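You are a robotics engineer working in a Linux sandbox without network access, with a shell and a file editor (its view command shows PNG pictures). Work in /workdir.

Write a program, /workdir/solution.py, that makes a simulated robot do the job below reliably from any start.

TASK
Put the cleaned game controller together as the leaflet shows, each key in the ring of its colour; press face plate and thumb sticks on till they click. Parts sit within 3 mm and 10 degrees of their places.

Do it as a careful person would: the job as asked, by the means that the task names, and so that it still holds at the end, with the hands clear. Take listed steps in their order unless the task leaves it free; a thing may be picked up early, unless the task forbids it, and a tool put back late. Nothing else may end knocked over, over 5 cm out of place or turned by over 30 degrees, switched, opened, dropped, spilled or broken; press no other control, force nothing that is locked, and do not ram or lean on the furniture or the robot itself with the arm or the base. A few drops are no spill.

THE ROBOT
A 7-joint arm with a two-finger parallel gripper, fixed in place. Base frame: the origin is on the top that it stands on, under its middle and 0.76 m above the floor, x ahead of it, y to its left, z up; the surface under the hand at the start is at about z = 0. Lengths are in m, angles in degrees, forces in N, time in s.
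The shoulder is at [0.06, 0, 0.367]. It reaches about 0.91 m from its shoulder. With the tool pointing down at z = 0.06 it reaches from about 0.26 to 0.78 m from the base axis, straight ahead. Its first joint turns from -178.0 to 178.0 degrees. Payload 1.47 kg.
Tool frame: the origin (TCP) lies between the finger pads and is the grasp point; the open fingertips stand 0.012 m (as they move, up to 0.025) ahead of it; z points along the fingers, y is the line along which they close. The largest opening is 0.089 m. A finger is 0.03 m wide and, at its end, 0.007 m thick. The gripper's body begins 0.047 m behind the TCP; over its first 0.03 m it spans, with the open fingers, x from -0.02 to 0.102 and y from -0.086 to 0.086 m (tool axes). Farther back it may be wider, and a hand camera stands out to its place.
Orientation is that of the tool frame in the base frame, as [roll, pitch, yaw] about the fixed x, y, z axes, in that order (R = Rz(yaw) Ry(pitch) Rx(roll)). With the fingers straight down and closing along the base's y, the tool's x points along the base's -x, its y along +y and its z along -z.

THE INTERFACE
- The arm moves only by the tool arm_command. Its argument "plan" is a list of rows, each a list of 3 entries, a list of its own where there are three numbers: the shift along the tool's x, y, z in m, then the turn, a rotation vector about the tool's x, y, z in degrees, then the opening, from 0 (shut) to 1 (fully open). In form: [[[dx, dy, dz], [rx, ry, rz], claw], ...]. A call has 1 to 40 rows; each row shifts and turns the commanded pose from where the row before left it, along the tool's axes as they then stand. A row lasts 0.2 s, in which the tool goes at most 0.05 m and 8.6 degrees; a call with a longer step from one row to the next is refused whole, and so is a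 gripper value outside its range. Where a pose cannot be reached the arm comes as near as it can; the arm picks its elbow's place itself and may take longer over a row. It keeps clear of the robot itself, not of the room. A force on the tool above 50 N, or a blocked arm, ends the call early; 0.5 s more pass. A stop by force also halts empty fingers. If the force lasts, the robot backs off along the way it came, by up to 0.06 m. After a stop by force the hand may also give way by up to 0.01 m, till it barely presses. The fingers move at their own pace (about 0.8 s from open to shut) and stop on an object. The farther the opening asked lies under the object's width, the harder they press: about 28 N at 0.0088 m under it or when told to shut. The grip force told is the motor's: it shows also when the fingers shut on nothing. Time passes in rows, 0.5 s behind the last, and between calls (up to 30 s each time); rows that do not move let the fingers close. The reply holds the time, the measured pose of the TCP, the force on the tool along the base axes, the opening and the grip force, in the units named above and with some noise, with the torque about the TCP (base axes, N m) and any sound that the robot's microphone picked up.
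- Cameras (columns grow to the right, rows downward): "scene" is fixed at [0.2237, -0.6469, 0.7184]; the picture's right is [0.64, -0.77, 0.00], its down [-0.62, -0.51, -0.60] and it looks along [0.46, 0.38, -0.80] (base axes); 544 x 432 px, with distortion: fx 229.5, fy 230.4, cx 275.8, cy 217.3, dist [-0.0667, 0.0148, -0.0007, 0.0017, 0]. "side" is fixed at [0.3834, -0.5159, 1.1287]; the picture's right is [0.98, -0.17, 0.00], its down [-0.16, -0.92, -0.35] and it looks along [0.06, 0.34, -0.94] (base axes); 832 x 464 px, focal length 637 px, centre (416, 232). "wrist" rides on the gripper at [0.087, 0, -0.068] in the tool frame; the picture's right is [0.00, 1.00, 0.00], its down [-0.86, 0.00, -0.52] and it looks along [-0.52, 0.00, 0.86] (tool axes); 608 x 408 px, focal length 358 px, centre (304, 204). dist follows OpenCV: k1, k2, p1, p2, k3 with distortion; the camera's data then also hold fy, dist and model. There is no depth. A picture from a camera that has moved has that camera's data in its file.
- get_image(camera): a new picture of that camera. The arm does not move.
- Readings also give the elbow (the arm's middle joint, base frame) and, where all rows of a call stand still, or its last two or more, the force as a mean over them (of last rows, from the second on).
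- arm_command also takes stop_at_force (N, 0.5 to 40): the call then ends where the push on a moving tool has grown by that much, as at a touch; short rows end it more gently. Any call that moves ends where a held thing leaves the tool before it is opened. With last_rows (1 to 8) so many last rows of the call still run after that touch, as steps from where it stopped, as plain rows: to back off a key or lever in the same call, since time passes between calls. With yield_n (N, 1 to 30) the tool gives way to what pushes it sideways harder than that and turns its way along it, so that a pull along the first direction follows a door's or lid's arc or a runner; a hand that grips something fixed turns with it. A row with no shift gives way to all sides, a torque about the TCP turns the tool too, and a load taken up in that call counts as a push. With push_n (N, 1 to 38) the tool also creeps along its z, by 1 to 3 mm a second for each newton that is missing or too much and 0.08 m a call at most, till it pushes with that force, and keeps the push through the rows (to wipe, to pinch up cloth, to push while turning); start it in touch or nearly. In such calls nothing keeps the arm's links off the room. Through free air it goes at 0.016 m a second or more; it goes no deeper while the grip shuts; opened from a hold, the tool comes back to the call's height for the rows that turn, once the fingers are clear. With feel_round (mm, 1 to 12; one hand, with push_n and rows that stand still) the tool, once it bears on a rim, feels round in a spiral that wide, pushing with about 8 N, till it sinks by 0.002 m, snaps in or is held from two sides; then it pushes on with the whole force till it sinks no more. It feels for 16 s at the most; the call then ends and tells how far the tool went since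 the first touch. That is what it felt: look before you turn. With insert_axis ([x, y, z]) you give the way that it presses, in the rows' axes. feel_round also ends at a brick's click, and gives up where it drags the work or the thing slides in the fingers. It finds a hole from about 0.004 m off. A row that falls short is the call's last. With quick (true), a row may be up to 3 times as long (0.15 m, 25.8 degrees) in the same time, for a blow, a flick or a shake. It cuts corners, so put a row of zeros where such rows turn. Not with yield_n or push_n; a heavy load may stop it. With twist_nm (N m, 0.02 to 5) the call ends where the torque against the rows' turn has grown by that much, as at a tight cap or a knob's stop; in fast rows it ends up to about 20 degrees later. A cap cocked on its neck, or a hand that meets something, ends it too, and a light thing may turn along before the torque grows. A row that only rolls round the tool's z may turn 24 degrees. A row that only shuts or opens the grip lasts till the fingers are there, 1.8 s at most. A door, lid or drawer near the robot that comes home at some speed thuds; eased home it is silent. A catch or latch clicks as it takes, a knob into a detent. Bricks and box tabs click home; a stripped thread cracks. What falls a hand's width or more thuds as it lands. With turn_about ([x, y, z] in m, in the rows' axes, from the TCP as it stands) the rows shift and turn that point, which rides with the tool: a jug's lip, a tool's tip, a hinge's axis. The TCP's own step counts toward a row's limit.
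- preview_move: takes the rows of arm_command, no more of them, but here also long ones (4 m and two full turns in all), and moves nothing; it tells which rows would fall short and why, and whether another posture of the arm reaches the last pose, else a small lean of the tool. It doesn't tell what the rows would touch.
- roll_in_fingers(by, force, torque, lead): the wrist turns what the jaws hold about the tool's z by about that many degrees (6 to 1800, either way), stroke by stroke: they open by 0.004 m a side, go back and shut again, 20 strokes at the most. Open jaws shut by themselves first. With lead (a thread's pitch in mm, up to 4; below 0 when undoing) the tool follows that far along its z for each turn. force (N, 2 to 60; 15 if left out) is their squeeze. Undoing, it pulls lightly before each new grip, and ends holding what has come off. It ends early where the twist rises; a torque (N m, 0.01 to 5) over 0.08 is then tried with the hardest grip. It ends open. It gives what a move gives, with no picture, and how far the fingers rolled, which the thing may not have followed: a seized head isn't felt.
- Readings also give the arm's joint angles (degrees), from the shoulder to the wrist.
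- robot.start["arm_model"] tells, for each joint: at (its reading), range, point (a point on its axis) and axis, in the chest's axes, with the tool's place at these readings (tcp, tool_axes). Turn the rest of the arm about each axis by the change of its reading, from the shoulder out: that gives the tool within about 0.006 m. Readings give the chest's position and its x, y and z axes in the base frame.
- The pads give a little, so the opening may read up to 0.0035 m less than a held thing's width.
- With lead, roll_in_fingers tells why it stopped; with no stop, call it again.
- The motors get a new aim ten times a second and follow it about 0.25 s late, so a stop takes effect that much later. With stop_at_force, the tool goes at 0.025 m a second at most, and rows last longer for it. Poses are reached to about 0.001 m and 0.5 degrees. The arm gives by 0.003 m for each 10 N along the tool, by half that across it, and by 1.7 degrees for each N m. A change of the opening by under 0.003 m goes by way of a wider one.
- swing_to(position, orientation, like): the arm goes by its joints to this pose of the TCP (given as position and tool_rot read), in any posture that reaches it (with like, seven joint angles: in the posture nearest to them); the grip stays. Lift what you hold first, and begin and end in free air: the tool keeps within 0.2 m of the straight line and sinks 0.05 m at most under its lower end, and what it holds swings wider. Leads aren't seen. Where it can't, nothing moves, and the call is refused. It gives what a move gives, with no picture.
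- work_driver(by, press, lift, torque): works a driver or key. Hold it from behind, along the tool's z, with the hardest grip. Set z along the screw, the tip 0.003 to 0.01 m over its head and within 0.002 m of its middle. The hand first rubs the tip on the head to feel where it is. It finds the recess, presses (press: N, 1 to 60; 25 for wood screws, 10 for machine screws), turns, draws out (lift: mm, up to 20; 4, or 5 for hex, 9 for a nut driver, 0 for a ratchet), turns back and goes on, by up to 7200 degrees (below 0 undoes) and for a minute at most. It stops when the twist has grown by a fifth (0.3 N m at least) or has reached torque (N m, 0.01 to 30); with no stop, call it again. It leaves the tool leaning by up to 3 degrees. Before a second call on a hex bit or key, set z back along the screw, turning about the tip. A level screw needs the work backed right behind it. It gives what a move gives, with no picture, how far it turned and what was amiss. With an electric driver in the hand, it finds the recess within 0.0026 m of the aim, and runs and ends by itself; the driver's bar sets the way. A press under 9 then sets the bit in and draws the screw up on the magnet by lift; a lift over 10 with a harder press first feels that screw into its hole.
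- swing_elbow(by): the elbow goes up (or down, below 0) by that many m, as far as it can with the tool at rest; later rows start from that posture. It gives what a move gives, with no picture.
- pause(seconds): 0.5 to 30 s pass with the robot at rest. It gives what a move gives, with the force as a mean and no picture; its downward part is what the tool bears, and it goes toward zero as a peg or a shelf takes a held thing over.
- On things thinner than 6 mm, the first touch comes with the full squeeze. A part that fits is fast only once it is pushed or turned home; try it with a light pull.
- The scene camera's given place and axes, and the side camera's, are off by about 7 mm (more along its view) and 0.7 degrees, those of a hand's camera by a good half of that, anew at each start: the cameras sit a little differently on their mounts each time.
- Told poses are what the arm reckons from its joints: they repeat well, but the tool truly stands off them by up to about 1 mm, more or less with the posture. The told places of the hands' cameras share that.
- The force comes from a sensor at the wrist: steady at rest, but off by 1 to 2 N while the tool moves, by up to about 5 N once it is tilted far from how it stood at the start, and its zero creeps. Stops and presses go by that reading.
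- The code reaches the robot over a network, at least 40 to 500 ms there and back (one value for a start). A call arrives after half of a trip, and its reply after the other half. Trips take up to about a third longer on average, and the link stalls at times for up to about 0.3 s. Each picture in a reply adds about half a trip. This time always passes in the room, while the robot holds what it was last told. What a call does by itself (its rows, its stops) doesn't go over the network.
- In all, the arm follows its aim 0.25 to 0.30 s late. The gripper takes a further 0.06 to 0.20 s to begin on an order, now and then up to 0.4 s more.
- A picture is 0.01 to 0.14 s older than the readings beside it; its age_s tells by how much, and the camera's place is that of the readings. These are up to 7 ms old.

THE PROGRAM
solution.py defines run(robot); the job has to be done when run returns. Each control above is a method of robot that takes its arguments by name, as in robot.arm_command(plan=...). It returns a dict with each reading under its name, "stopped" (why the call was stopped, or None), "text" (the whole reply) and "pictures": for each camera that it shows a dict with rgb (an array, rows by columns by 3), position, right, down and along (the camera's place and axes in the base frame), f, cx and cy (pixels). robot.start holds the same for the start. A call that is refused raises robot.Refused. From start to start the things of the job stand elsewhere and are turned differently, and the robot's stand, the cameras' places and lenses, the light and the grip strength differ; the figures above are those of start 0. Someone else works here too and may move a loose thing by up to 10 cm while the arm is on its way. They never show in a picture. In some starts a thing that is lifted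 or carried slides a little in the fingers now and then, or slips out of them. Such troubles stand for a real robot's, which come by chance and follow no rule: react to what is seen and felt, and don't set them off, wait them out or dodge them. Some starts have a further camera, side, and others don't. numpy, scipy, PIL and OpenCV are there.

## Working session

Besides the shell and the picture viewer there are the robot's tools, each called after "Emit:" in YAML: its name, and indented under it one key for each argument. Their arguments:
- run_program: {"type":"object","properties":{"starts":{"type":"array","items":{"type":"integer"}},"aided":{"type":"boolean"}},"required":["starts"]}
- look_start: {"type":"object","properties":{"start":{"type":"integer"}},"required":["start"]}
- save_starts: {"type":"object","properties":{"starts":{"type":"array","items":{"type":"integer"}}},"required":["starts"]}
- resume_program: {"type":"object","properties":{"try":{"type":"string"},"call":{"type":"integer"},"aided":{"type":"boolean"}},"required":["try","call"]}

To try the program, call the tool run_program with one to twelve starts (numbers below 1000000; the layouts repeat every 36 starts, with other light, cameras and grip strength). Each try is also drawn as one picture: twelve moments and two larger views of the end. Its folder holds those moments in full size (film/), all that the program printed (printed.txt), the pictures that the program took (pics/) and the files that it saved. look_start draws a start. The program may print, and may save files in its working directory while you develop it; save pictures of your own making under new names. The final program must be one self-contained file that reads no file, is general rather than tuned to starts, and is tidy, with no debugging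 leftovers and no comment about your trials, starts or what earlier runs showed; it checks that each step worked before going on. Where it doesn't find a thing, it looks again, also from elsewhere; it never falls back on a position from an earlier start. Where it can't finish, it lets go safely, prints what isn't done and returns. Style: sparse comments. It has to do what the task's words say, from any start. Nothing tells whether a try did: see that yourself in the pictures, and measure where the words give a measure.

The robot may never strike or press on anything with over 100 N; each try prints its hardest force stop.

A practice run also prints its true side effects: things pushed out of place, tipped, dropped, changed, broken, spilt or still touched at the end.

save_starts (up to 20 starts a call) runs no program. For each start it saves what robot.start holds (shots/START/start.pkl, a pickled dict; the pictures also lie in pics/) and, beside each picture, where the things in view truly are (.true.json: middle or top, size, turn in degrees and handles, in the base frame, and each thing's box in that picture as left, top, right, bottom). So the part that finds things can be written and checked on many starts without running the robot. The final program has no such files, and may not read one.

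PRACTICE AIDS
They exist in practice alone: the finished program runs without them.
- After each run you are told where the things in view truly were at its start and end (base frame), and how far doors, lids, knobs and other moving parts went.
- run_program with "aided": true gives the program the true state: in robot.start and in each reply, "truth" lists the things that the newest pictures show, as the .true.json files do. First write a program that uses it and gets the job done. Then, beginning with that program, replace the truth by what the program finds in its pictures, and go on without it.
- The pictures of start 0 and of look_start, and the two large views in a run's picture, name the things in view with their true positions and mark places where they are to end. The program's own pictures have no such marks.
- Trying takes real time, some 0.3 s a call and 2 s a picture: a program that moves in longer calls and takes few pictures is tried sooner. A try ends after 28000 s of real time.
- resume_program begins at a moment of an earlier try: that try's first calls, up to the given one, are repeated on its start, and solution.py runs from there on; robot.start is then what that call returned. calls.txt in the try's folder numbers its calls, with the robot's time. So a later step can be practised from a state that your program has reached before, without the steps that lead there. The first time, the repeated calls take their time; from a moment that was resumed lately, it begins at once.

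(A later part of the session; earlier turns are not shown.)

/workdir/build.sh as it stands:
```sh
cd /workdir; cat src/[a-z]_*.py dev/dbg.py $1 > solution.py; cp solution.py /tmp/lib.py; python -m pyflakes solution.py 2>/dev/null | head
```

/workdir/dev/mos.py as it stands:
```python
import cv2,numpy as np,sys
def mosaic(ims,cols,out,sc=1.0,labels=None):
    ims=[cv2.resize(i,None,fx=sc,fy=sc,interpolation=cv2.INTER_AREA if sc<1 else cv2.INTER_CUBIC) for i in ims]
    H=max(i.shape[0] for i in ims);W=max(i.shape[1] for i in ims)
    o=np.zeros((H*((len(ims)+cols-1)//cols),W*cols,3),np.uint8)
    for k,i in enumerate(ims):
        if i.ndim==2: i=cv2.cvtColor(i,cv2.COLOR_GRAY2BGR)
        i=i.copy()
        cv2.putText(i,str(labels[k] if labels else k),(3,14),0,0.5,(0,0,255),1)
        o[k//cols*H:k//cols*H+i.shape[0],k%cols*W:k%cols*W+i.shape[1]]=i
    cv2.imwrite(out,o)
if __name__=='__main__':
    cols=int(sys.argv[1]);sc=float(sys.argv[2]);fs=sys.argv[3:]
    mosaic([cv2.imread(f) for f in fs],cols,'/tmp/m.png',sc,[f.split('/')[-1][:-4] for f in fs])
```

```bash
cd /workdir; sed -n 1,320p src/f_job.py
```

```text
# ---------------------------------------------------------------- the job

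SURVEY = [(190, 40), (240, -170), (20, -170), (-140, 10)]
WIDER_SURVEY = [(140, 0), (340, -150), (120, -240), (-90, -130), (-230, 40), (-80, 120), (120, 200), (420, -230)]
PLATE_STAGES = [(-182, 0), (60, -170), (200, -170)]
STAGES = [(0, -68), (130, 0), (170, 0), (0, 85), (80, -160), (180, -160),
          *((x, -94) for x in (-90, -30, 30, 80, 140, 200))]  # at the mat's edge a finger can dip below the part
AIMS = [(0, 0), (0, 0), (1.3, 0), (-1.3, 0), (0, 1.2), (0, -1.2)]
SLIDES = sorted(itertools.product((0, -1.5, 1.5), repeat=3), key=norm)


class Seat:
    """A part's place in the shell, with the heights of its foot where it enters, is let go and is home."""

    def __init__(self, kind, spot, entry, release, home, hidden_to):
        self.kind, self.spot, self.entry, self.release, self.home = kind, spot, entry, release, home
        self.clicks, self.slope = kind in (PLATE, STICK), kind.slope
        self.sunk = hidden_to - home - kind.half

    def at(self, foot):
        return pose((*self.spot, foot + self.kind.half))

    def edges(self, T, picture):
        """The part's edges that stand clear of the seat."""
        points, normals = self.kind.edges(T, picture)
        showing = apply(inv(T), points)[:, 2] > self.sunk + 2
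        return points[showing], normals[showing]

    def has_caught(self, part, shell):
        error = min((offset(shell @ self.at(self.home) @ like, part.pose) for like in self.kind.likes), key=norm)
        return part.kind is self.kind and norm(error[:2]) < 2.5 and norm(error[3:]) < 12 and error[2] < self.entry - self.home - 2

    def is_filled(self, shell, picture, white):
        home = shell @ self.at(self.home)
        seen = fit(self, home, [picture], (1, 1, 0.1, 0.1, 0.1, 2), (3, 2, 1.5, 1.5))[0]
        error = offset(home, seen)
        showing = picture.mask([apply(seen, np.maximum(p, (-np.inf, -np.inf, self.sunk))) for p in self.kind.pieces])
        off_colour = self.kind.off_colour(tint_of(np.median(picture.rgb[showing], 0), white)) if showing.any() else 1
        note("sits", self.kind.name, error[[0, 1, 5]], support(self, seen, [picture]), off_colour)
        return norm(error[:3]) < 1.7 and abs(error[5]) < 7 and support(self, seen, [picture]) > 0.36 and off_colour < 0.25


def seats_for(ring_tints):
    """The seats in the leaflet's order, each key in the ring of its colour."""
    keys = min(itertools.permutations(KEYS), key=lambda keys: sum(map(Kind.off_colour, keys, ring_tints)))
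    return [Seat(BATTERY, BAY, BOARD, 8.0, 4.2, BOARD), *(Seat(MOTOR, well, BOARD, 12.0, 4.3, BOARD) for well in WELLS),
            Seat(CROSS_KEY, CROSS, 17.6, BOARD, BOARD, 17.6),
            *(Seat(key, ring, 17.7, BOARD, BOARD, 17.7) for key, ring in zip(keys, RINGS)),
            Seat(PLATE, (0, 0), 32.5, RIM, RIM, RIM),
            *(Seat(STICK, post, 31.0, 17.4, 17.4, RIM + PLATE_THICK) for post in POSTS)]


class Load:
    """The part in the fingers, with its pose in the tool's frame and where it was taken."""

    def __init__(self, kind, width, held, source):
        self.kind, self.width, self.held, self.source = kind, width, held, source
        points = apply(held, kind.points)
        self.boxes = [np.c_[points.min(0), points.max(0)].ravel()]


class Job:
    def __init__(self, robot):
        self.robot, self.arm = robot, Arm(robot)
        self.mount = CAMERA_MOUNT
        self.bench = self.shell = self.white = self.overview = self.load = self.lost = None
        self.seats, self.filled, self.done, self.loose, self.failed_grasps = [], [], [], [], []
        self.clicks_before = self.searches = 0

    # ------------------------------------------------------------ getting about

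    def seated(self):
        return [Part(seat.kind, self.shell @ seat.at(seat.home), 1.0) for seat in self.filled]

    def closed(self):
        return any(seat.kind is PLATE for seat in self.filled)

    def safe_height(self):
        """The height that clears any loose part, and the posts or the sticks on them."""
        return 57.0 if self.closed() else 39.0

    def room(self, without=None, floor=0.0):
        things = [(apply(self.shell, SHELL_SOLID), 0.3)]
        things += [(apply(p.pose, p.kind.solid), 0.7) for p in self.seated()]
        things += [(apply(p.pose, p.kind.solid), 1.5) for p in self.loose if p is not without]
        return Room(self.bench, things, floor, self.failed_grasps)

    def load_boxes(self):
        return self.load.boxes if self.load else []

    def above(self, tool):
        """The tool raised till the hand and its load are at the height for travel."""
        boxes = np.vstack([hand_boxes(self.arm.opening), *self.load_boxes()])
        return nudged(tool, max(0, self.safe_height() + 10 - apply(tool, corners(boxes))[:, 2].min()) * UP)

    def rise(self):
        tool, high = self.arm.tool, self.above(self.arm.tool)
        if high[2, 3] > tool[2, 3]:
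            low = nudged(tool, min(14, high[2, 3] - tool[2, 3]) * UP)
            self.arm.follow(line(tool, low, 4) + line(low, high, 12))

    def travel(self, goal):
        room = self.room(floor=self.safe_height())
        for posture, wide in itertools.product(postures_for(self.arm, goal, room)[0][:12:4], (False, True)):
            path = route(self.arm, posture, room, self.load_boxes(), wide)
            try:
                for joints in path or ():
                    self.arm.swing(joints)
            except self.robot.Refused as refusal:
                note("refused", self.arm.joints, joints, wide, refusal)
                continue
            if path:
                return
            note("no route", self.arm.joints, posture, wide)
        raise NoWay("no clear way for the hand")

    def easiest(self, options, room):
        """Of the (cost, pose) options, cheapest first, the pose that is best once the posture counts too."""
        least, best = np.inf, None
        for cost, T in options:
            if cost >= least:
                break
            postures, strain = postures_for(self.arm, T, room)
            for joints in postures[:1]:
                cost += 3 * max(0, strain - 10) + 0.05 * abs(joints[6] - self.arm.joints[6])
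                least, best = (cost, T) if cost < least else (least, best)
        if best is None:
            raise NoWay("no free pose for the hand")
        return best

    # ------------------------------------------------------------ looking

    def picture(self):
        data = self.robot.get_image(camera="wrist")["pictures"]["wrist"]
        return Picture(data, self.arm.tool, self.arm.opening, self.mount)

    def look(self, target, distance, heading=None, tilt=OVERHEAD, unlike=()):
        """Takes a picture of the target from the free pose nearest to the wished one, and unlike other pictures."""
        room = self.room(floor=self.safe_height())
        wish = heading_of(self.arm.tool) if heading is None else heading

        def options():
            ways = itertools.product(range(-180, 180, 20), (0, 15, 30, 45, -15), (0, 40))
            for cost, turn, lean, extra in sorted((abs(t) * (0.2 if heading is None else 2) + 2 * abs(l) + e, t, l, e)
                                                  for t, l, e in ways if tilt - l > -25):
                T = tool_pose((0, 0, 0), wish + turn, tilt - lean)
                T = nudged(T, target - apply(T @ self.mount, (0, 0, distance + extra)))
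                eye = (T @ self.mount)[:3, 3]
                if (all(norm(unit(eye - target) - unit(p.eye - target)) > 0.4 for p in unlike)
                        and room.large.query(np.linspace(eye, target, 12)[:-2])[0].min() > 14
                        and min(room.clearance(T, FULL_OPEN), room.clearance(T, 15) + 5) > 10):
                    yield cost, T

        self.travel(self.easiest(options(), room))
        if self.arm.asked < FULL_OPEN:
            self.arm.grip(FULL_OPEN)
        return self.picture()

    def find_bench(self):
        pictures = list(self.robot.start["pictures"].values())
        for last_joint in (None, 0, 120, -120):
            if last_joint is not None:
                self.arm.swing(np.r_[self.arm.joints[:6], last_joint])
                pictures += self.robot.get_image(camera="wrist")["pictures"].values()
            mat, match = find_mat(pictures)
            if match > 0.2:
                self.bench = self.shell = mat @ pose((0, -6, 0))
                return
        raise Trouble("the mat is not in sight")

    def find_shell(self):
        for spot in ((0, 0), (60, -60), (-80, -20), (150, 0)):
            picture = self.look(apply(self.bench, (*spot, 0)), 280, tilt=20)
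            guesses = [nudged(T, -RIM * UP) for T in find_drawing(picture, SHELL_DRAWING, MAT_TOP + RIM)]
            shell, share = best_fit(SHELL, guesses, [picture], (9, 9, 6, 0.5, 0.5, 4))
            if share > 0.5:
                self.shell = pose(shell[:3, 3] * (1, 1, 0) + MAT_TOP * UP, (0, 0, bearing(shell[:3, 0])))
                return
        raise Trouble("the shell is not in sight")

    def calibrate(self):
        """Finds how the camera sits on the hand, and the rings' colours, from views of the shell all round."""
        turns = [(70, 230, OVERHEAD), (80, 160, 0), (150, 160, 0), (220, 160, 0), (290, 160, 0), (290, 190, 25)]
        views, colours = [], []
        loops = [(RIM_POINTS + INNER_RIM) / 2] + [circle(6.7, ring) for ring in RINGS]
        for turn, distance, tilt in turns if self.arm.joints[6] > 0 else turns[::-1]:
            picture = self.look(apply(self.shell, RIM * UP), distance, azimuth(self.shell) + turn, tilt)
            guesses = [nudged(T, -RIM * UP) for T in find_drawing(picture, SHELL_DRAWING, MAT_TOP + RIM)]
            seen, share = best_fit(SHELL, guesses, [picture], (20, 20, 20, 5, 5, 5), (8, 6, 4, 3, 2, 1.5, 1.5))
            if share > 0.6:
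                views.append((picture.tool, inv(seen) @ picture.camera))
                colours.append([picture.colours(apply(seen, level(loop, RIM))) for loop in loops])
        if len(views) < 4:
            raise Trouble("the shell is not seen well enough to calibrate the camera")

        def unpack(x):
            return CAMERA_MOUNT @ pose(x[:3], x[3:6]), nudged(self.shell, x[6:9], (0, 0, x[9]))

        def misfit(x):
            mount, shell = unpack(x)
            errors = [offset(tool @ mount, shell @ camera) / np.repeat([0.3, 0.1], 3) for tool, camera in views]
            return np.concatenate(errors + [x[:3] / 5, x[3:6], [x[8] / 0.7]])

        self.mount, self.shell = unpack(least_squares(misfit, np.zeros(10), loss="soft_l1").x)
        self.white, *rings = (np.median(np.vstack(samples), 0) for samples in zip(*colours))
        self.bench, self.seats = self.shell, seats_for(tint_of(np.array(rings), self.white))
        note("rings", [s.kind.off_colour(t) * 100 for s, t in zip(self.seats[4:], tint_of(np.array(rings), self.white))])

    def follow_shell(self, picture):
        """Notes how the shell has slid in its jig; once the plate is on, that is what shows."""
        closed = self.closed()
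        face, lift = (PLATE, pose((RIM + PLATE.half) * UP)) if closed else (SHELL, np.eye(4))
        hide = [q for p in self.seated() if p.kind is STICK or not closed for q in p.pieces]
        if self.load:
            hide += [apply(picture.tool @ self.load.held, p) for p in self.load.kind.pieces]
        level_shell = nudged(self.shell, (self.bench[2, 3] - self.shell[2, 3]) * UP)
        starts = [level_shell @ lift @ pose((x, y, 0), (0, 0, turn)) for x, y, turn in SLIDES]
        T, share = best_fit(face, starts, [picture], (2, 2, 0.4, 0.001, 0.001, 2), (4, 3, 2, 1.5, 1.5), hide)
        note("shell", offset(self.bench, T @ inv(lift))[[0, 1, 2, 5]], share)
        if share > 0.65:
            self.shell = T @ inv(lift)
        return share > 0.65

    def plate_in(self, picture):
        """The face plate in a picture, whether flat on the mat or askew on something, or None."""
        guesses = [nudged(T, -PLATE.half * UP) for T in find_drawing(picture, PLATE_DRAWING, MAT_TOP + PLATE_THICK)]
        T, share = best_fit(PLATE, guesses, [picture], (9, 9, 0.5, 0.3, 0.3, 4), (6, 4, 3, 2, 1.5, 1.5))
        if share < 0.85:
            guesses = [nudged(T, -PLATE.half * UP) @ pose(turn=(*lean, 0))
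                       for z in (25, 42) for T in find_drawing(picture, PLATE_DRAWING, z)[:4]
                       for lean in ((0, 0), (0, 9), (0, -9), (12, 0), (-12, 0))]
            askew = best_fit(PLATE, guesses, [picture], (15, 15, 15, 9, 9, 9), (12, 9, 6, 4, 3, 2, 1.5, 1.5))
            T, share = askew if askew[1] > share + 0.05 else (T, share)
        face = picture.colours(apply(T, PLATE.solid[PLATE.solid[:, 2] == PLATE.half]))
        note("plate", offset(self.bench, T), share)
        if share > 0.55 and PLATE.off_colour(tint_of(np.median(face, 0), self.white)) < 0.25:
            return Part(PLATE, T, share)

    def find_plate(self):
        self.loose = [p for p in self.loose if p.kind is not PLATE]
        for spot in (PLATE_STAGES[0], (-60, 0), (-220, 70), (-170, -100), (-290, 0), (-100, 100), (40, -130)):
            plate = self.plate_in(self.look(apply(self.bench, (*spot, 0)), 240, tilt=25))
            if plate:
                self.loose.append(plate)
                return plate
        raise Trouble("the face plate is not in sight")

    def covers(self):
        plates = [p for p in self.loose if p.kind is PLATE]
        return ([apply(self.bench, q) for q in (*FURNISHINGS, *JIG, SCALE)] + [apply(self.shell, prism(OUTLINE, 0, RIM))]
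                + ROBOT_BASE + [q for p in self.seated() + plates for q in p.pieces])

    def survey(self, spot):
        """Notes the parts round a spot; each failed search shifts and turns the view."""
        aside = 35 * toward(137 * self.searches) * bool(self.searches)
        heading = azimuth(self.bench) + 180 + 100 * self.searches if self.searches else None
        picture = self.look(apply(self.bench, (*spot, 0)) + aside, 300, heading)
        for part in recognise([picture], self.bench, self.white, self.covers()):
            twins = [p for p in self.loose if norm(p.centre - part.centre) < 12 and p.kind is not PLATE]
            if all(not p.sure and p.share < part.share for p in twins):
                self.loose = [p for p in self.loose if p not in twins] + [part]

    def inspect(self, point):
        """Looks closely from two sides, notes what lies round the point and gives the parts that are sure."""
        pictures = [self.look(point, 150, tilt=25)]
        pictures.append(self.look(point, 140, tilt=-5, unlike=pictures))
        known = [p for p in self.loose if p.sure and p.kind is not PLATE and norm((p.centre - point)[:2]) < 45]
        found = recognise(pictures, self.bench, self.white, self.covers(), lambda p: norm((p - point)[:2]) < 65, known)
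        found = [Part(p.kind, p.kind.righted(p.pose, pictures), p.share) for p in found]
        for part in found:
            part.sure = part.share > (0.29 if self.searches else 0.36)
        self.loose = [p for p in self.loose if p.kind is PLATE or norm((p.centre - point)[:2]) > 45
                      and all(norm(p.centre - q.centre) > 12 for q in found)] + found
        return [p for p in found if p.sure]

    def locate(self, kind):
        if kind is PLATE:
            return self.find_plate()
        here = apply(inv(self.bench), self.arm.tool[:3, 3])[:2]
        for spot in [None, tuple(here)] + sorted(SURVEY, key=lambda spot: norm(spot - here)) + WIDER_SURVEY:
            if spot:
                self.survey(spot)
            for lead in sorted((p for p in self.loose if p.kind is kind), key=lambda p: -p.share):
                found = [p for p in self.inspect(lead.centre) if p.kind is kind]
                if found:
                    self.searches = 0
                    return min(found, key=lambda p: norm(p.centre - lead.centre))
        self.searches += 1
        raise Trouble(f"no {kind.name} is in sight")

    def look_over_shell(self):
        return self.look(apply(self.shell, RIM * UP), 240)

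    def find_fallen(self, kind):
        """Looks for a lost part on the shell, where that differs from how it last looked."""
        self.arm.grip(FULL_OPEN)
        self.travel(self.overview.tool)
        picture, z = self.picture(), MAT_TOP + RIM + PLATE_THICK * self.closed()
        if kind is PLATE:
            return self.plate_in(picture)
        for point in changes(picture, self.overview, z, apply(self.shell, prism(rectangle(100, 65), 0, 30)))[:3]:
            pictures = [self.look(point, 150, tilt=25)]
            for _ in range(2):
                pictures.append(self.look(point, 150, tilt=0, unlike=pictures))
            part = tumbled(kind, pictures, picture.eye, point, self.white)
            note("fallen", kind.name, *([apply(inv(self.bench), part.centre), lean_of(part.pose), part.share] if part else []))
            if part and part.share > 0.42:
                self.follow_shell(pictures[0])
                return part

    def sits(self, seat):
        """Looks, from up to three sides, whether the seat's part is home."""
        pictures = []
        for _ in range(3):
            pictures.append(self.look(apply(self.shell, (*seat.spot, RIM)), 170 if seat.kind is PLATE else 150,
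                                      tilt=0, unlike=pictures))
            self.follow_shell(pictures[-1])
            if seat.is_filled(self.shell, pictures[-1], self.white):
```

```bash
cd /workdir; sed -n 320,620p src/f_job.py
```

```text
            if seat.is_filled(self.shell, pictures[-1], self.white):
                return True
        return False

    # ------------------------------------------------------------ handling

    def pick(self, part, plan):
        arm, kind, source = self.arm, part.kind, plan.source
        roomy = self.room(part).clearance(source @ plan.tool, plan.width + WIDE_GAP) > 0.5
        self.failed_grasps.append(source @ plan.tool)
        arm.grip(plan.width + (WIDE_GAP if roomy else NARROW_GAP))
        self.travel(self.above(source @ plan.tool))
        self.loose.remove(part)
        picture = self.picture()
        seen, share = fit(kind, source, [picture], (2, 2, 0.05, 0.05, 0.05, 3 if kind.period else 0.05))
        note("hover", offset(source, seen)[[0, 1, 5]], share, support(kind, seen, [picture]))
        if support(kind, seen, [picture]) < 0.2 or norm(offset(source, seen)[:3]) > 3:
            raise Trouble(f"the {kind.name} is no longer where it was seen")
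        self.loose.append(part)
        grasp = seen @ plan.tool
        near = nudged(grasp, 22 * UP)
        if arm.follow(line(arm.tool, near, 5) + line(near, nudged(grasp, -0.5 * UP), 2), stop_at_force=5):
            if arm.tool[2, 3] > grasp[2, 3] + np.clip(0.25 * plan.span, 1, 2.5):
                raise Trouble(f"the fingers met something beside the {kind.name}")
        elif arm.tool[2, 3] > grasp[2, 3] + 0.6:
            arm.straight(grasp, 0.5, stop_at_force=4)
        arm.grip(max(0, plan.width - 9))
        note("gripped", arm.opening, offset(grasp, arm.tool)[:3])
        if not -3.5 < arm.opening - plan.width < 2.5:
            raise Trouble(f"the fingers missed the {kind.name}")
        held = inv(plan.tool)
        self.load = Load(kind, plan.width, nudged(held, offset(held, inv(arm.tool) @ seen)[:3] * (1, 0, 1)), seen)
        self.loose.remove(part)
        self.failed_grasps, self.lost = [], None
        self.rise()

    def let_go(self):
        self.arm.grip(max(self.arm.opening, self.load.width if self.load else 0) + NARROW_GAP)
        self.load = None
        self.rise()

    def stages(self, kind):
        """Free places to set a part down, each with a cost, the best first."""
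        taken = cKDTree(np.vstack([(0, 0, 0)] + [apply(p.pose, p.kind.solid) for p in self.loose]))
        stages = []
        for spot in apply(self.bench, level(np.array(PLATE_STAGES if kind is PLATE else STAGES), 0)):
            stage = pose((*spot[:2], ground_at(self.bench, spot)), bearing(self.bench[:3, 0]) * UP)
            free = taken.query(apply(stage @ kind.rests[0], kind.solid))[0].min()
            if free > 10:
                cramped = max(0, 30 - free) + 0.1 * max(0, 400 - norm(spot))
                stages.append((stage, cramped + 0.02 * norm(spot - self.shell[:3, 3])))
        return sorted(stages, key=lambda option: option[1])

    def set_down(self, goal):
        tool = goal @ inv(self.load.held)
        self.travel(self.above(tool))
        near = nudged(tool, 10 * UP)
        self.arm.follow(line(self.arm.tool, near, 4) + line(near, nudged(tool, -6 * UP), 1), stop_at_force=4)
        self.loose.append(Part(self.load.kind, goal, 1.0, True))
        self.let_go()

    def restage(self, part):
        """Stands a part up at a free place, or else lays it there so that it can be stood up later."""
        kind, room, stages = part.kind, self.room(part), self.stages(part.kind)
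        carry = Carry(self.arm, kind, part.pose, ANY_HOLDS, room)
        upright = [(stage @ kind.rests[0], cost) for stage, cost in stages]
        plan = carry.to(upright, room)
        least = plan.cost if plan else np.inf
        sides = [rest for rest in kind.rests if 45 < lean_of(rest) < 135 and lean_of(part.pose) > 45]
        for tries, (turn, (stage, cost)) in enumerate(itertools.product((-90, 180, -135, -45, 135, 0, 90), stages[:3])):
            if not sides or least < 120 + 20 * tries:
                break
            between = stage @ pose(turn=turn * UP) @ sides[0]
            onward = [goal for goal in upright if norm(offset(goal[0], between)[:3]) > 45]
            first = carry.to([(between, cost)], room)
            second = first and Carry(self.arm, kind, between, ANY_HOLDS, room).to(onward, room)
            if second and first.cost + second.cost < least:
                least, plan = first.cost + second.cost, first
        anyhow = [(stage @ pose(turn=turn * UP) @ kind.grounded(inv(self.bench) @ part.pose), cost)
                  for stage, cost in stages[:3] for turn in range(0, 360, 180 if kind is PLATE else 45)]
        if least > 200:
            plan = min(filter(None, (plan, carry.to(anyhow, room))), key=lambda plan: plan.cost, default=None)
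        if plan:
            note("restage", kind.name, lean_of(part.pose), lean_of(plan.goal), inv(plan.tool)[:3, 3], plan.span,
                 apply(inv(self.bench), plan.goal[:3, 3]), plan.cost, least)
            self.pick(part, plan)
            self.set_down(plan.goal)
        self.failed_grasps = []
        return plan is not None

    def insert(self, seat, local):
        """Lowers the load into its seat; where it lands on the edge, circles a little, then looks and aims anew."""
        arm, load = self.arm, self.load
        gripped = load.held
        inside = max(seat.entry - 3.5, seat.release + 0.5) if seat.kind is not PLATE else seat.entry - 8

        def foot():
            return apply(inv(self.shell) @ arm.tool @ load.held, -load.kind.half * UP)[2]

        self.travel(self.above(self.shell @ local @ inv(load.held)))
        for aim in AIMS:
            picture = self.picture()
            # One view cannot tell a slide along the fingers from one across them, so both count as the latter.
            starts = [arm.tool @ nudged(gripped, (slide, 0, 0)) for slide in (0, 3, -3, 6, -6)]
            seen, share = best_fit(load.kind, starts, [picture], (0.7, 0.1, 0.3, 0.1, 2, 0.1), (6, 4, 3, 2, 1.5, 1.5),
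                                   (), arm.tool[:3, :3])
            slid = offset(gripped, inv(arm.tool) @ seen)
            note("in hand", slid[[0, 2, 4]], share)
            if share > 0.4:
                load.held = inv(arm.tool) @ seen
            if share <= 0.4 or norm(slid[:3]) > 2.5 or norm(slid[3:]) > 7:
                raise Trouble(f"the {load.kind.name} has slid in the fingers")
            self.follow_shell(picture)
            tool = self.shell @ local @ inv(load.held) @ pose((*aim, 0))
            arm.straight(nudged(tool, (seat.entry + 4 - seat.release) * UP), 5, stop_at_force=5)
            arm.straight(nudged(tool, -3 * UP), 1, stop_at_force=4)
            note("down", offset(tool, arm.tool)[:2] @ tool[:2, :2], foot(), inside)
            for radius in (0.7, 1.2):
                if foot() > inside:
                    middle = nudged(tool, (arm.tool[2, 3] - tool[2, 3]) * UP)
                    arm.push(4, [nudged(middle, radius * toward(a)) for a in range(0, 361, 45)] + [middle] * 3)
                    note("circled", offset(tool, arm.tool)[:2] @ tool[:2, :2], foot())
            if foot() <= inside or arm.clicks > self.clicks_before:
                return
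            self.rise()
        raise Trouble(f"the {load.kind.name} does not go into its place")

    def press_home(self, forces):
        """Pushes down ever harder till something clicks."""
        clicks = self.arm.clicks
        for force in forces:
            self.arm.push(force, [self.arm.tool] * 10)
            note("push", force, self.arm.tool[2, 3], self.arm.reply.get("heard"), self.arm.reply["contact_force"])
            if self.arm.clicks > clicks:
                break

    def touch(self, top, room, shift=(0, 0, 0)):
        """Sets the shut fingertips on a point, so that they also have room to go on by the shift."""
        poses = [tool_pose(top, heading) @ pose((aside, 0, -tip_reach(0) - 2))
                 for heading in range(0, 360, 15) for aside in (0, 8, -8)]
        gaps = [min(room.clearance(T, 0), room.clearance(nudged(T, shift), 0), 3) for T in poses]
        tool = self.easiest(sorted(((-20 * gap + norm((T[:3, 3] - top)[:2]), T) for gap, T in zip(gaps, poses) if gap > 0),
                                   key=lambda option: option[0]), room)
        self.arm.grip(0)
        if self.arm.opening > 3:
            raise Trouble("something is between the fingers")
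        self.travel(self.above(nudged(tool, 12 * UP)))
        self.arm.straight(nudged(tool, -5 * UP), 1.5, stop_at_force=4)

    def press(self, seat, forces):
        """Presses on the seat's part with shut fingers."""
        spot = (0, 25) if seat.kind is PLATE else seat.spot
        self.touch(apply(self.shell, (*spot, seat.home + 2 * seat.kind.half)), self.room())
        self.press_home(forces)
        self.rise()

    def drag(self, part):
        """Slides a part that no hold fits, under the shut fingertips, to the freest place near it."""
        room, body = self.room(part), apply(part.pose, part.kind.solid)
        top = body[body[:, 2] > body[:, 2].max() - 1].mean(0)
        obstacles = cKDTree(room.points.T[room.points[2] > body[:, 2].min() + 2])

        def crowding(shift):
            gaps = [obstacles.query(body + k * shift)[0] for k in (0.25, 0.5, 0.75, 1)]
            return np.mean(1 / (gaps[-1] + 2)) + np.mean(np.array(gaps) < 1.3)

        shifts = sorted((way * toward(angle) for way in (9, 16, 24) for angle in range(0, 360, 15)), key=crowding)
        for shift in shifts[:20]:
            with contextlib.suppress(NoWay):
                self.touch(top, room, shift)
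                note("drag", apply(inv(self.bench), top), shift @ self.bench[:3, :3], crowding(shift), crowding(0 * shift))
                self.arm.push(3, line(self.arm.tool, nudged(self.arm.tool, shift), 1.5))
                return self.rise()

    def recover(self):
        """Gets the hand up and empty; a load goes to a free place, or else back where it was taken."""
        load = self.load
        if not load or self.arm.opening < load.width - 4:
            self.load, self.lost = None, load.kind if load else self.lost
            return self.let_go()
        self.rise()
        room = self.room()
        for stage, _ in self.stages(load.kind):
            tools = [stage @ load.kind.rests[0] @ like @ inv(load.held) for like in load.kind.likes]
            free = [(0, T) for T in tools if workable(T) and room.clearance(nudged(T, 2 * UP), load.width + NARROW_GAP) > 1.5]
            with contextlib.suppress(NoWay):
                return self.set_down(self.easiest(free, room) @ load.held)
        self.set_down(load.source)

    def clear_shell(self):
        """Takes a lost part off the shell, unless it has dropped into a seat of its own."""
        self.loose = [p for p in self.loose if p.kind is not self.lost or norm(p.centre - self.shell[:3, 3]) > 120]
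        part = self.find_fallen(self.lost)
        if part:
            seats = [s for s in self.seats if s not in self.filled and s.has_caught(part, self.shell)]
            self.filled += seats
            self.loose += [] if seats else [part]
            if not seats and not self.restage(part):
                self.drag(part)
                raise Trouble(f"the fingers cannot get at the {part.kind.name} on the shell")
        self.lost = None

    def fetch(self, seat):
        """Takes up a part for the seat, after moving it or its neighbours if need be; gives its pose in the shell."""
        kind = seat.kind
        for moved in range(5):
            part = self.locate(kind)
            note("found", kind.name, apply(inv(self.bench), part.centre), lean_of(part.pose), part.share)
            carry = Carry(self.arm, kind, part.pose, STRAIGHT_HOLDS, self.room(part))
            plan = lean_of(part.pose) < 3 and carry.to([(self.shell @ seat.at(seat.release), 0)], self.room())
            if plan and (plan.cost < 70 or moved):
                note("hold", inv(plan.tool)[:3, 3], lean_of(plan.tool) - 180, plan.width, plan.span, plan.cost)
                self.pick(part, plan)
                return inv(self.shell) @ plan.goal
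            neighbours = [p for p in self.loose if p is not part and norm(p.centre - part.centre) < kind.radius + 45]
            if not self.restage(part) and not any(self.restage(p) for p in neighbours) and not plan:
                self.drag(part)
                break
        raise Trouble(f"the fingers cannot get at the {kind.name}")

    def fill(self, seat):
        def silent():
            return seat.clicks and seat not in self.done and self.arm.clicks == self.clicks_before

        if self.lost:
            self.clear_shell()
        if seat not in self.filled:
            local, self.clicks_before = self.fetch(seat), self.arm.clicks
            self.insert(seat, local)
            self.filled.append(seat)
            if silent():
                with contextlib.suppress(Trouble):
                    self.press_home((7, 11, 15))
            self.let_go()
        if silent():
            self.press(seat, (15, 20, 25))
        if not self.sits(seat):
            self.press(seat, (18 if seat.clicks else 8,))
            if not self.sits(seat):
                self.filled.remove(seat)
                self.lost = seat.kind
                self.done = [other for other in self.done if other is not seat]
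                raise Trouble(f"the {seat.kind.name} is not in its place")
        if silent():
            print(f"The {seat.kind.name} looks home, but no click was heard.")
        self.done.append(seat)
        self.overview = self.look_over_shell()

    def review(self, seats):
        """Looks over the seats again and sees to any that is in doubt."""
        picture = self.look(apply(self.shell, RIM * UP), 210, tilt=10)
        self.follow_shell(picture)
        for seat in [seat for seat in seats if not seat.is_filled(self.shell, picture, self.white)]:
            self.persist(self.fill, seat)

    def persist(self, step, *details):
        """Does a step, and again after any trouble."""
        for attempt in range(8):
            try:
                if attempt:
                    self.recover()
                return step(*details)
            except (Trouble, self.robot.Refused) as trouble:
                note("TROUBLE", trouble)
                reason = trouble
        raise GivenUp(reason)

    def prepare(self):
        self.find_bench()
        self.find_shell()
        self.calibrate()
        self.overview = self.look_over_shell()
        self.find_plate()
        for spot in SURVEY[::-1]:
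            self.survey(spot)

    def assemble(self):
        self.persist(self.prepare)
        for stage in (self.seats[:-3], self.seats[-3:]):
            for seat in stage:
                self.persist(self.fill, seat)
            self.persist(self.review, stage)
        self.persist(self.look_over_shell)

    def give_up(self, reason):
        with contextlib.suppress(Trouble, self.robot.Refused):
            self.recover()
        with contextlib.suppress(Trouble, self.robot.Refused):
            self.let_go()
        missing = [seat.kind.name for seat in self.seats if seat not in self.done]
        print(f"Stopped: {reason}. Not in place: {', '.join(missing) or 'nothing' if self.seats else 'all parts'}.")


def run(robot):
    job = Job(robot)
    try:
        job.assemble()
    except GivenUp as reason:
        job.give_up(reason)
```

```bash
cd /workdir; sh build.sh; cp -r src /tmp/src_v3; tail -5 solution.py
```

```text
    try: _run(robot)
    except Exception: print(traceback.format_exc()[-900:])
    finally:
        j=_J[0]; print('filled',len(j.filled),'clicks',j.arm.clicks,'cpu',round(time.process_time()-t))
        pickle.dump(LOG,open('log.pkl','wb'))
```

Emit:
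run_program:
  starts: [46,48,55,64]

```text
start 46: the program ran to its end; ended at 684 s after 361 calls; force stops 0; side effects: none; picture: runs/044_start46/film.png
truly, at the start (base frame, m): rumble motor middle [0.483, -0.277, 0.007], turned -158.0 degrees; rumble motor middle [0.515, -0.331, 0.007], turned -36.0 degrees; orange battery middle [0.645, -0.262, 0.013], turned -118.0 degrees; yellow push key middle [0.715, -0.149, 0.016], turned 158.0 degrees; red push key middle [0.595, -0.356, 0.005], turned -45.0 degrees; green push key middle [0.571, -0.281, 0.016], turned 50.0 degrees; blue push key middle [0.651, -0.208, 0.016], turned 60.0 degrees; cross key middle [0.705, -0.2, 0.016], turned -45.0 degrees; face plate middle [0.362, 0.047, 0.011], turned -45.0 degrees; thumb stick middle [0.633, -0.131, 0.018], turned -45.0 degrees; thumb stick middle [0.735, -0.178, 0.018], turned 38.0 degrees; controller shell middle [0.491, -0.082, 0.022], turned -45.0 degrees; blue work mat middle [0.495, -0.078, 0.008], turned -45.0 degrees
truly, at the end (base frame, m): 
truly, parts that move: kitchen scale tare button slides from 0 (shut) to 2 (open) mm: -0 at the start, -0 to -0 on the way, -0 at the end
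the fingers missed the battery
filled 11 clicks 3 cpu 87

start 48: the program ran to its end; ended at 866 s after 421 calls; force stops 0; side effects: none; picture: runs/044_start48/film.png
truly, at the start (base frame, m): rumble motor middle [0.396, -0.307, 0.007], turned 85.0 degrees; rumble motor middle [0.211, -0.204, 0.007], turned 77.0 degrees; orange battery middle [0.259, -0.263, 0.007], turned -38.0 degrees; yellow push key middle [0.481, -0.274, 0.01], turned 125.0 degrees; red push key middle [0.273, -0.182, 0.01], turned 85.0 degrees; green push key middle [0.556, -0.078, 0.016], turned 73.0 degrees; blue push key middle [0.425, -0.256, 0.006], turned -48.0 degrees; cross key middle [0.533, -0.182, 0.016], turned -169.0 degrees; face plate middle [0.212, 0.164, 0.011], turned -132.0 degrees; thumb stick middle [0.497, -0.146, 0.018], turned -59.0 degrees; thumb stick middle [0.526, -0.297, 0.012], turned 62.0 degrees; kitchen scale tare button middle [0.675, -0.11, 0.019], slid to -0.0 (shut 0.0, open 0.002); controller shell middle [0.349, -0.011, 0.022], turned -45.0 degrees; blue work mat middle [0.354, -0.007, 0.008], turned -45.0 degrees; kitchen scale middle [0.697, -0.01, 0.009], turned -45.0 degrees; controller leaflet middle [0.742, -0.318, 0.133], turned -45.0 degrees
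truly, at the end (base frame, m): 
truly, parts that move: kitchen scale tare button slides from 0 (shut) to 2 (open) mm: -0 at the start, -0 to -0 on the way, -0 at the end; left bench drawer slides from 0 (shut) to 310 (open) mm: 0 at the start, 0 to 0 on the way, 0 at the end
the face plate has slid in the fingers
stopped in row 10: the held thing left the tool; the commanded
the face plate is not in sight
the face plate is not in sight
the face plate is not in sight
the face plate is not in sight
the face plate is not in sight
the face plate is not in sight
Stopped: the face plate is not in sight. Not in place: face plate, thumb stick, thumb stick.
filled 8 clicks 0 cpu 298

start 55: the program ran to its end; ended at 750 s after 409 calls; force stops 0; side effects: none; picture: runs/044_start55/film.png
truly, at the start (base frame, m): 
truly, at the end (base frame, m): 
truly, parts that move: right bench drawer slides from 0 (shut) to 310 (open) mm: 0 at the start, 0 to 0 on the way, 0 at the end; kitchen scale tare button slides from 0 (shut) to 2 (open) mm: -0 at the start, -0 to -0 on the way, -0 at the end; left bench drawer slides from 0 (shut) to 310 (open) mm: 0 at the start, 0 to 0 on the way, 0 at the end
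the held thing left the tool; the commanded pose is now the me
filled 11 clicks 3 cpu 138

start 64: the program ran to its end; ended at 620 s after 342 calls; force stops 0; side effects: none; picture: runs/044_start64/film.png
truly, at the start (base frame, m): rumble motor middle [0.484, -0.067, 0.013], turned -45.0 degrees; rumble motor middle [0.225, 0.075, 0.013], turned -24.0 degrees; orange battery middle [0.533, -0.222, 0.011], turned -86.0 degrees; yellow push key middle [0.523, -0.171, 0.016], turned 163.0 degrees; red push key middle [0.607, 0.082, 0.01], turned 117.0 degrees; green push key middle [0.493, -0.244, 0.01], turned 78.0 degrees; blue push key middle [0.444, -0.181, 0.016], turned 125.0 degrees; cross key middle [0.622, -0.093, 0.016], turned 98.0 degrees; face plate middle [0.256, 0.153, 0.011], turned -45.0 degrees; thumb stick middle [0.527, -0.025, 0.018], turned -45.0 degrees; thumb stick middle [0.496, -0.139, 0.018], turned 110.0 degrees; controller shell middle [0.384, 0.024, 0.022], turned -45.0 degrees; blue work mat middle [0.389, 0.028, 0.008], turned -45.0 degrees; kitchen scale tare button middle [0.71, -0.075, 0.019], slid to -0.0 (shut 0.0, open 0.002); controller leaflet middle [0.778, -0.283, 0.133], turned -45.0 degrees
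truly, at the end (base frame, m): 
truly, parts that move: kitchen scale tare button slides from 0 (shut) to 2 (open) mm: -0 at the start, -0 to -0 on the way, -0 at the end; right bench drawer slides from 0 (shut) to 310 (open) mm: 0 at the start, 0 to 0 on the way, 0 at the end
filled 11 clicks 3 cpu 90
```

```bash
cd /workdir; tail -60 runs/044_start48/notes.txt | cut -c1-200; ls runs/044_start48
```

```text
 528 p72 shell [ 0.1 -0.7 0.1 -0.5] 0.73
 528 p72 sits cross key [ 0.3 -0.6 0.2] 0.48 0.02
 532 p74 plate [ 54.3 185.8 28.7 -4.6  6.7 93.0] 0.27
 537 p75 plate [-137.2 175.7  3.8  -0.1  0.2 -86.9] 0.87
 537 p75 found face plate [-221.3  26.4  3.8] 0.21 0.87
 537 p75 hold [ -0.0 -13.5 23.3] -16.00 58.20 7.00 17.80
 545 p76 hover [-0.1 -1.1 0.0] 0.39 0.68
 551 p76 gripped 58.70 [-0.3 0.2 -0.7]
 556 p77 in hand [-6.3 -0.2 -0.1] 0.13
 556 p77 TROUBLE the face plate has slid in the fingers
 564 p77 TROUBLE stopped in row 10: the held thing left the tool; the commanded pose is now the measured one
 574 p78 plate [ 0.1 0.4 14.4 0.9 -0.7 -0.5] 0.60
 580 p79 plate [-124.0 256.4  9.5  -6.7 -15.9  48.2] 0.29
 586 p80 plate [ 0.2 -0.2 14.2 0.6 0.1 -0.5] 0.61
 592 p81 plate [-209.1 235.9  3.5  0.0  -0.0 -90.7] 0.16
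 605 p82 plate [-167.5 243.6  3.6  -0.0  -0.0  76.6] 0.17
 613 p83 plate [-160.8  5.9  3.6  0.0  0.0 -148.5] 0.27
 619 p84 plate [-208.2 154.4  14.4 -17.1  -3.2 124.3] 0.40
 625 p85 plate [ -97.5 -115.3  3.7  -0.0  -0.0  0.1] 0.14
 625 p85 TROUBLE the face plate is not in sight
 634 p86 plate [-96.4 266.6  3.6 -0.0 -0.0 41.2] 0.14
 639 p87 plate [ 51.0 168.8  3.5  0.0  0.0 -3.7] 0.17
 644 p88 plate [-185.0 262.5  3.5  0.0  -0.0 -90.2] 0.14
 650 p89 plate [-162.9 244.9  3.5  -0.0  -0.0  70.3] 0.18
 659 p90 plate [-72.7 151.1 14.8 10.9  1.2 -76.8] 0.29
 666 p91 plate [-110.8 251.4  30.4  0.1  -3.7  55.8] 0.39
 672 p92 plate [ -98.4 -117.1  3.6  -0.0  -0.0  -2.6] 0.14
 672 p92 TROUBLE the face plate is not in sight
 681 p93 plate [-129.2 266.0  3.5  0.0  0.0  60.5] 0.15
 687 p94 plate [ 50.0 165.3  3.6 -0.0 -0.0 -6.7] 0.18
 692 p95 plate [-184.4 262.1  3.5  -0.0  0.0 -94.4] 0.15
 698 p96 plate [-178.7 245.2  3.6  -0.0  -0.1  80.3] 0.21
 707 p97 plate [-72.1 152.9 11.2 -3.4 12.6 -77.6] 0.27
 714 p98 plate [-108.5 258.9  3.6  -0.0  -0.0  49.3] 0.31
 720 p99 plate [176.5 -95.1  3.6 -0.0 -0.0 -43.0] 0.41
 720 p99 TROUBLE the face plate is not in sight
 729 p100 plate [-140.7 265.9  3.6  -0.0  0.0  70.0] 0.14
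 735 p101 plate [ 59.5 164.4  3.6  0.1  0.1 177.9] 0.17
 741 p102 plate [-181.9 265.7  3.8  -0.0  -0.0 -90.3] 0.16
 747 p103 plate [-162.9 243.0  3.7  -0.0  -0.0  71.8] 0.19
 755 p104 plate [-67.7 149.2  3.6  0.0 -0.0 -71.1] 0.25
 762 p105 plate [-110.2 249.9  29.8  -5.0  -1.3  56.6] 0.38
 766 p106 plate [ -96.8 -116.1  3.6  0.0  0.0  2.0] 0.13
 766 p106 TROUBLE the face plate is not in sight
 775 p107 plate [-127.4 265.5  3.7  0.0  -0.0  61.1] 0.16
 780 p108 plate [ 59.1 165.1  3.7 -0.1 -0.0 177.5] 0.15
 786 p109 plate [-185.0 262.0  3.5  0.0  0.0 -89.4] 0.15
 792 p110 plate [-188.5 232.7  3.7  0.0  -0.1  94.3] 0.16
 800 p111 plate [-67.3 146.5  3.6 -0.0  0.0 -82.1] 0.26
 807 p112 plate [-110.6 251.9  21.4  -9.9  0.0  54.8] 0.45
 812 p113 plate [ -97.0 -115.7  3.4  0.0  -0.0  -1.9] 0.14
 812 p113 TROUBLE the face plate is not in sight
 820 p114 plate [-85.5 268.1  3.4 -0.1  0.0 29.7] 0.15
 826 p115 plate [ 52.9 167.8  3.5 -0.1  0.0 -3.3] 0.16
 831 p116 plate [-185.4 262.0  3.5  0.0  0.0 -93.6] 0.16
 837 p117 plate [-189.8 235.4  3.6  -0.0  0.0  89.5] 0.17
 846 p118 plate [-72.3 145.5 10.6  2.2 -6.5 -78.9] 0.28
 853 p119 plate [-208.5 151.6  14.3 -19.5  -2.5 125.5] 0.42
 858 p120 plate [ -98.3 -115.8  3.6  0.0  0.0  -0.7] 0.17
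 858 p120 TROUBLE the face plate is not in sight
calls.txt
film
film.png
log.pkl
moves.txt
notes.txt
pics
printed.txt
solution.py
```

View /workdir/runs/044_start48/film.png

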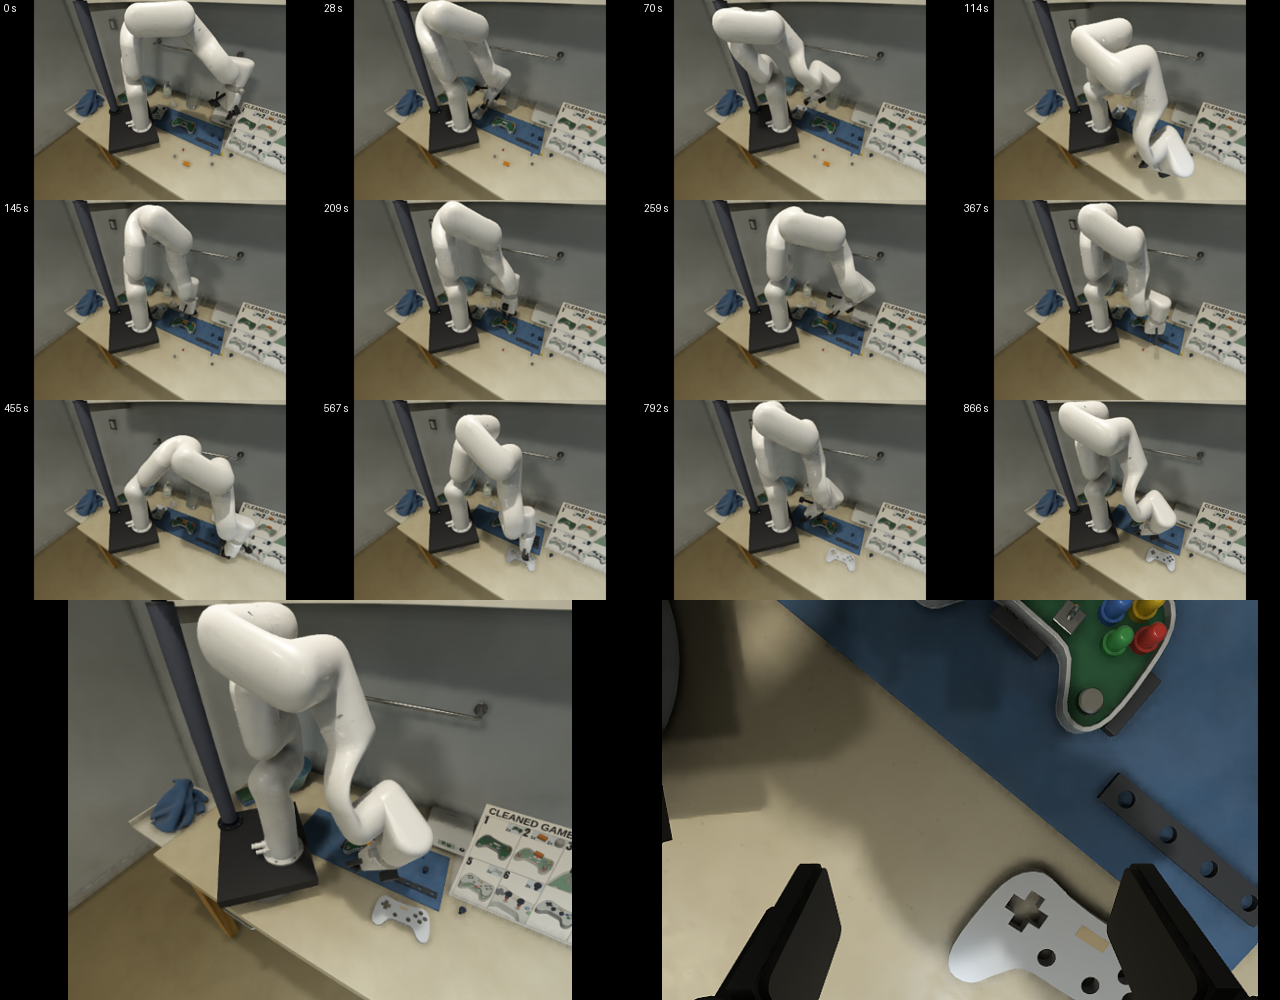

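```bash
cd /workdir; cat dev/lg.py | head -40; python dev/lg.py 3 1 044_start48:75,76,77,78,80,99; awk '$1>536 && $1<575' runs/044_start48/moves.txt | cut -c1-200
```

```text
import sys; sys.path[:0]=['/tmp','/workdir/dev']
import os; os.environ['OMP_NUM_THREADS']=os.environ['OPENBLAS_NUM_THREADS']='1'
from lib import *
import lib,pickle,time,glob
from mos import mosaic
from t_plan import R
np.set_printoptions(suppress=True,precision=1,linewidth=200)
lib.note=lambda *a: print(*a)
_c={}
def log(run):
    if run not in _c: _c[run]=pickle.load(open(f'/workdir/runs/{run}/log.pkl','rb'))
    return _c[run]
def load(run,i):
    e=log(run)[i]; j=Job(R(int(run.split('start')[1])%36)); lib._restore(j,e['state'])
    j.arm.tool,j.arm.opening,j.arm.joints,j.arm.asked=e['tool'],e['opening'],e['joints'],e['state']['asked']
    return j,pic(run,i,j.mount)
def pic(run,i,mount):
    e=log(run)[i]; return Picture(dict(e['data'],rgb=cv2.imdecode(e['png'],1)),e['tool'],e['opening'],mount)
def bgr(p,g=1.0): return np.uint8(255*(p.rgb[...,::-1]/255)**g).copy()
def crop(p,at,r=60,sc=4,marks=(),g=0.6):
    c=p.project(np.array(at,float)); A=np.array([[sc,0,sc*(r-c[0])],[0,sc,sc*(r-c[1])]],float)
    im=cv2.warpAffine(bgr(p,g),A,(2*r*sc,2*r*sc),flags=cv2.INTER_CUBIC)
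    for pts,col in marks:
        for q in p.project(pts)@A[:,:2].T+A[:,2]: cv2.circle(im,tuple(np.int32(np.round(q))),1,col,-1)
    return im
if __name__=='__main__':
    # lg.py cols scale run:i,i run:i
    ims,ls=[],[]
    for a in sys.argv[3:]:
        run,ii=a.split(':')
        for i in map(int,ii.split(',')):
            ims.append(np.uint8(255*(cv2.imdecode(log(run)[i]['png'],1)[...,::-1]/255)**0.7)); ls.append(f'{run} p{i}')
    mosaic(ims,int(sys.argv[1]),'/tmp/m.png',float(sys.argv[2]),ls)
 537.1 [-77.2  14.1 139.6] t25 w88.8 F[ 0.2 -0.5 -0.3]   q[30.0, -9.3, -3.7, 161.6, -30.5, 45.9, 146.8]
 540.0 [-77.5  14.2 139.5] t25 w68.0 F[ 0.  -0.3 -0.4]   q[30.0, -9.3, -3.6, 161.6, -30.8, 45.9, 147.1]
 544.0 [-208.4   33.9  115.2] t-16 w68.0 F[ 0.  -0.6 -0.6]   q[38.7, -6.4, 6.1, 163.1, -0.2, 39.4, -3.2]
 545.1 [-208.    33.7   65.1] t-16 w68.0 F[ 0.4 -0.3 -0.3]   q[49.4, 6.7, -4.8, 162.5, -0.3, 27.1, -3.2]
 549.1 [-207.8   33.    25.4] t-16 w68.0 F[ 0.2 -0.2 -0.7]   q[48.4, 17.5, -3.3, 160.8, 1.3, 17.8, -4.3]
 550.8 [-207.8   32.7   25.5] t-16 w58.7 F[ 0.2 -0.8  0.7]   q[48.4, 17.5, -3.3, 160.9, 1.3, 17.7, -4.3]
 553.4 [-207.6   31.7  111.7] t-16 w58.7 F[ 0.7 -0.6 -1.1]   q[48.3, -6.0, -4.2, 163.6, -2.3, 38.5, -1.9]
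 554.9 [-82.7  43.6 110.4] t-13 w58.7 F[-0.2 -0.4 -0.5]   q[34.8, -5.5, -14.8, 165.1, -33.9, 26.1, -38.2]
 556.5 [ -5.5  13.5 110.3] t-16 w58.7 F[-0.4 -0.4 -1. ]   q[29.3, -4.8, -33.5, 166.2, -67.9, 14.4, -72.6]
 557.8 [ -6.2  12.9 110.3] t-16 w58.7 F[ 0.2 -0.4 -0.4]   q[29.2, -5.0, -33.5, 166.4, -68.3, 14.3, -72.4]
 559.4 [101.7 -46.4 111.9] t-14 w58.7 F[ 0.  -0.8 -0.5]   q[-7.2, 3.0, -17.8, 159.9, -50.9, 6.6, -109.3]
 561.2 [ 193.7 -156.4  110.2] t-16 w58.7 F[-0.3 -0.6 -0.5]   q[-43.8, 10.9, -1.0, 153.3, -30.5, -0.1, -149.1]
 563.6 [ 193.3 -156.6   78.5] t-16 w48.8 F[ 0.1 -0.4 -0.4]  stopped in row 10: the held thing left the tool; t q[-32.7, 18.6, -13.1, 151.6, -34.7, -6.9, -144.2]
 565.3 [ 193.4 -156.7   78.4] t-16 w54.1 F[ 0.  -0.4 -0.4]   q[-32.6, 18.6, -13.2, 151.6, -34.7, -7.0, -144.2]
 567.1 [ 193.4 -156.7   78.4] t-16 w88.8 F[ 0.  -0.3 -0.2]   q[-32.6, 18.6, -13.2, 151.6, -34.7, -7.0, -144.2]
 570.7 [ 70.2 -13.8 107. ] t-4 w88.8 F[-0.2 -0.1 -1. ]   q[-4.4, 3.2, -7.0, 157.6, -40.1, 18.2, -3.9]
 574.2 [-34.2  14.5 154.5] t31 w88.8 F[ 0.  -0.6 -0.2]   q[17.0, -12.4, 6.1, 163.7, -45.8, 43.3, 136.2]
```

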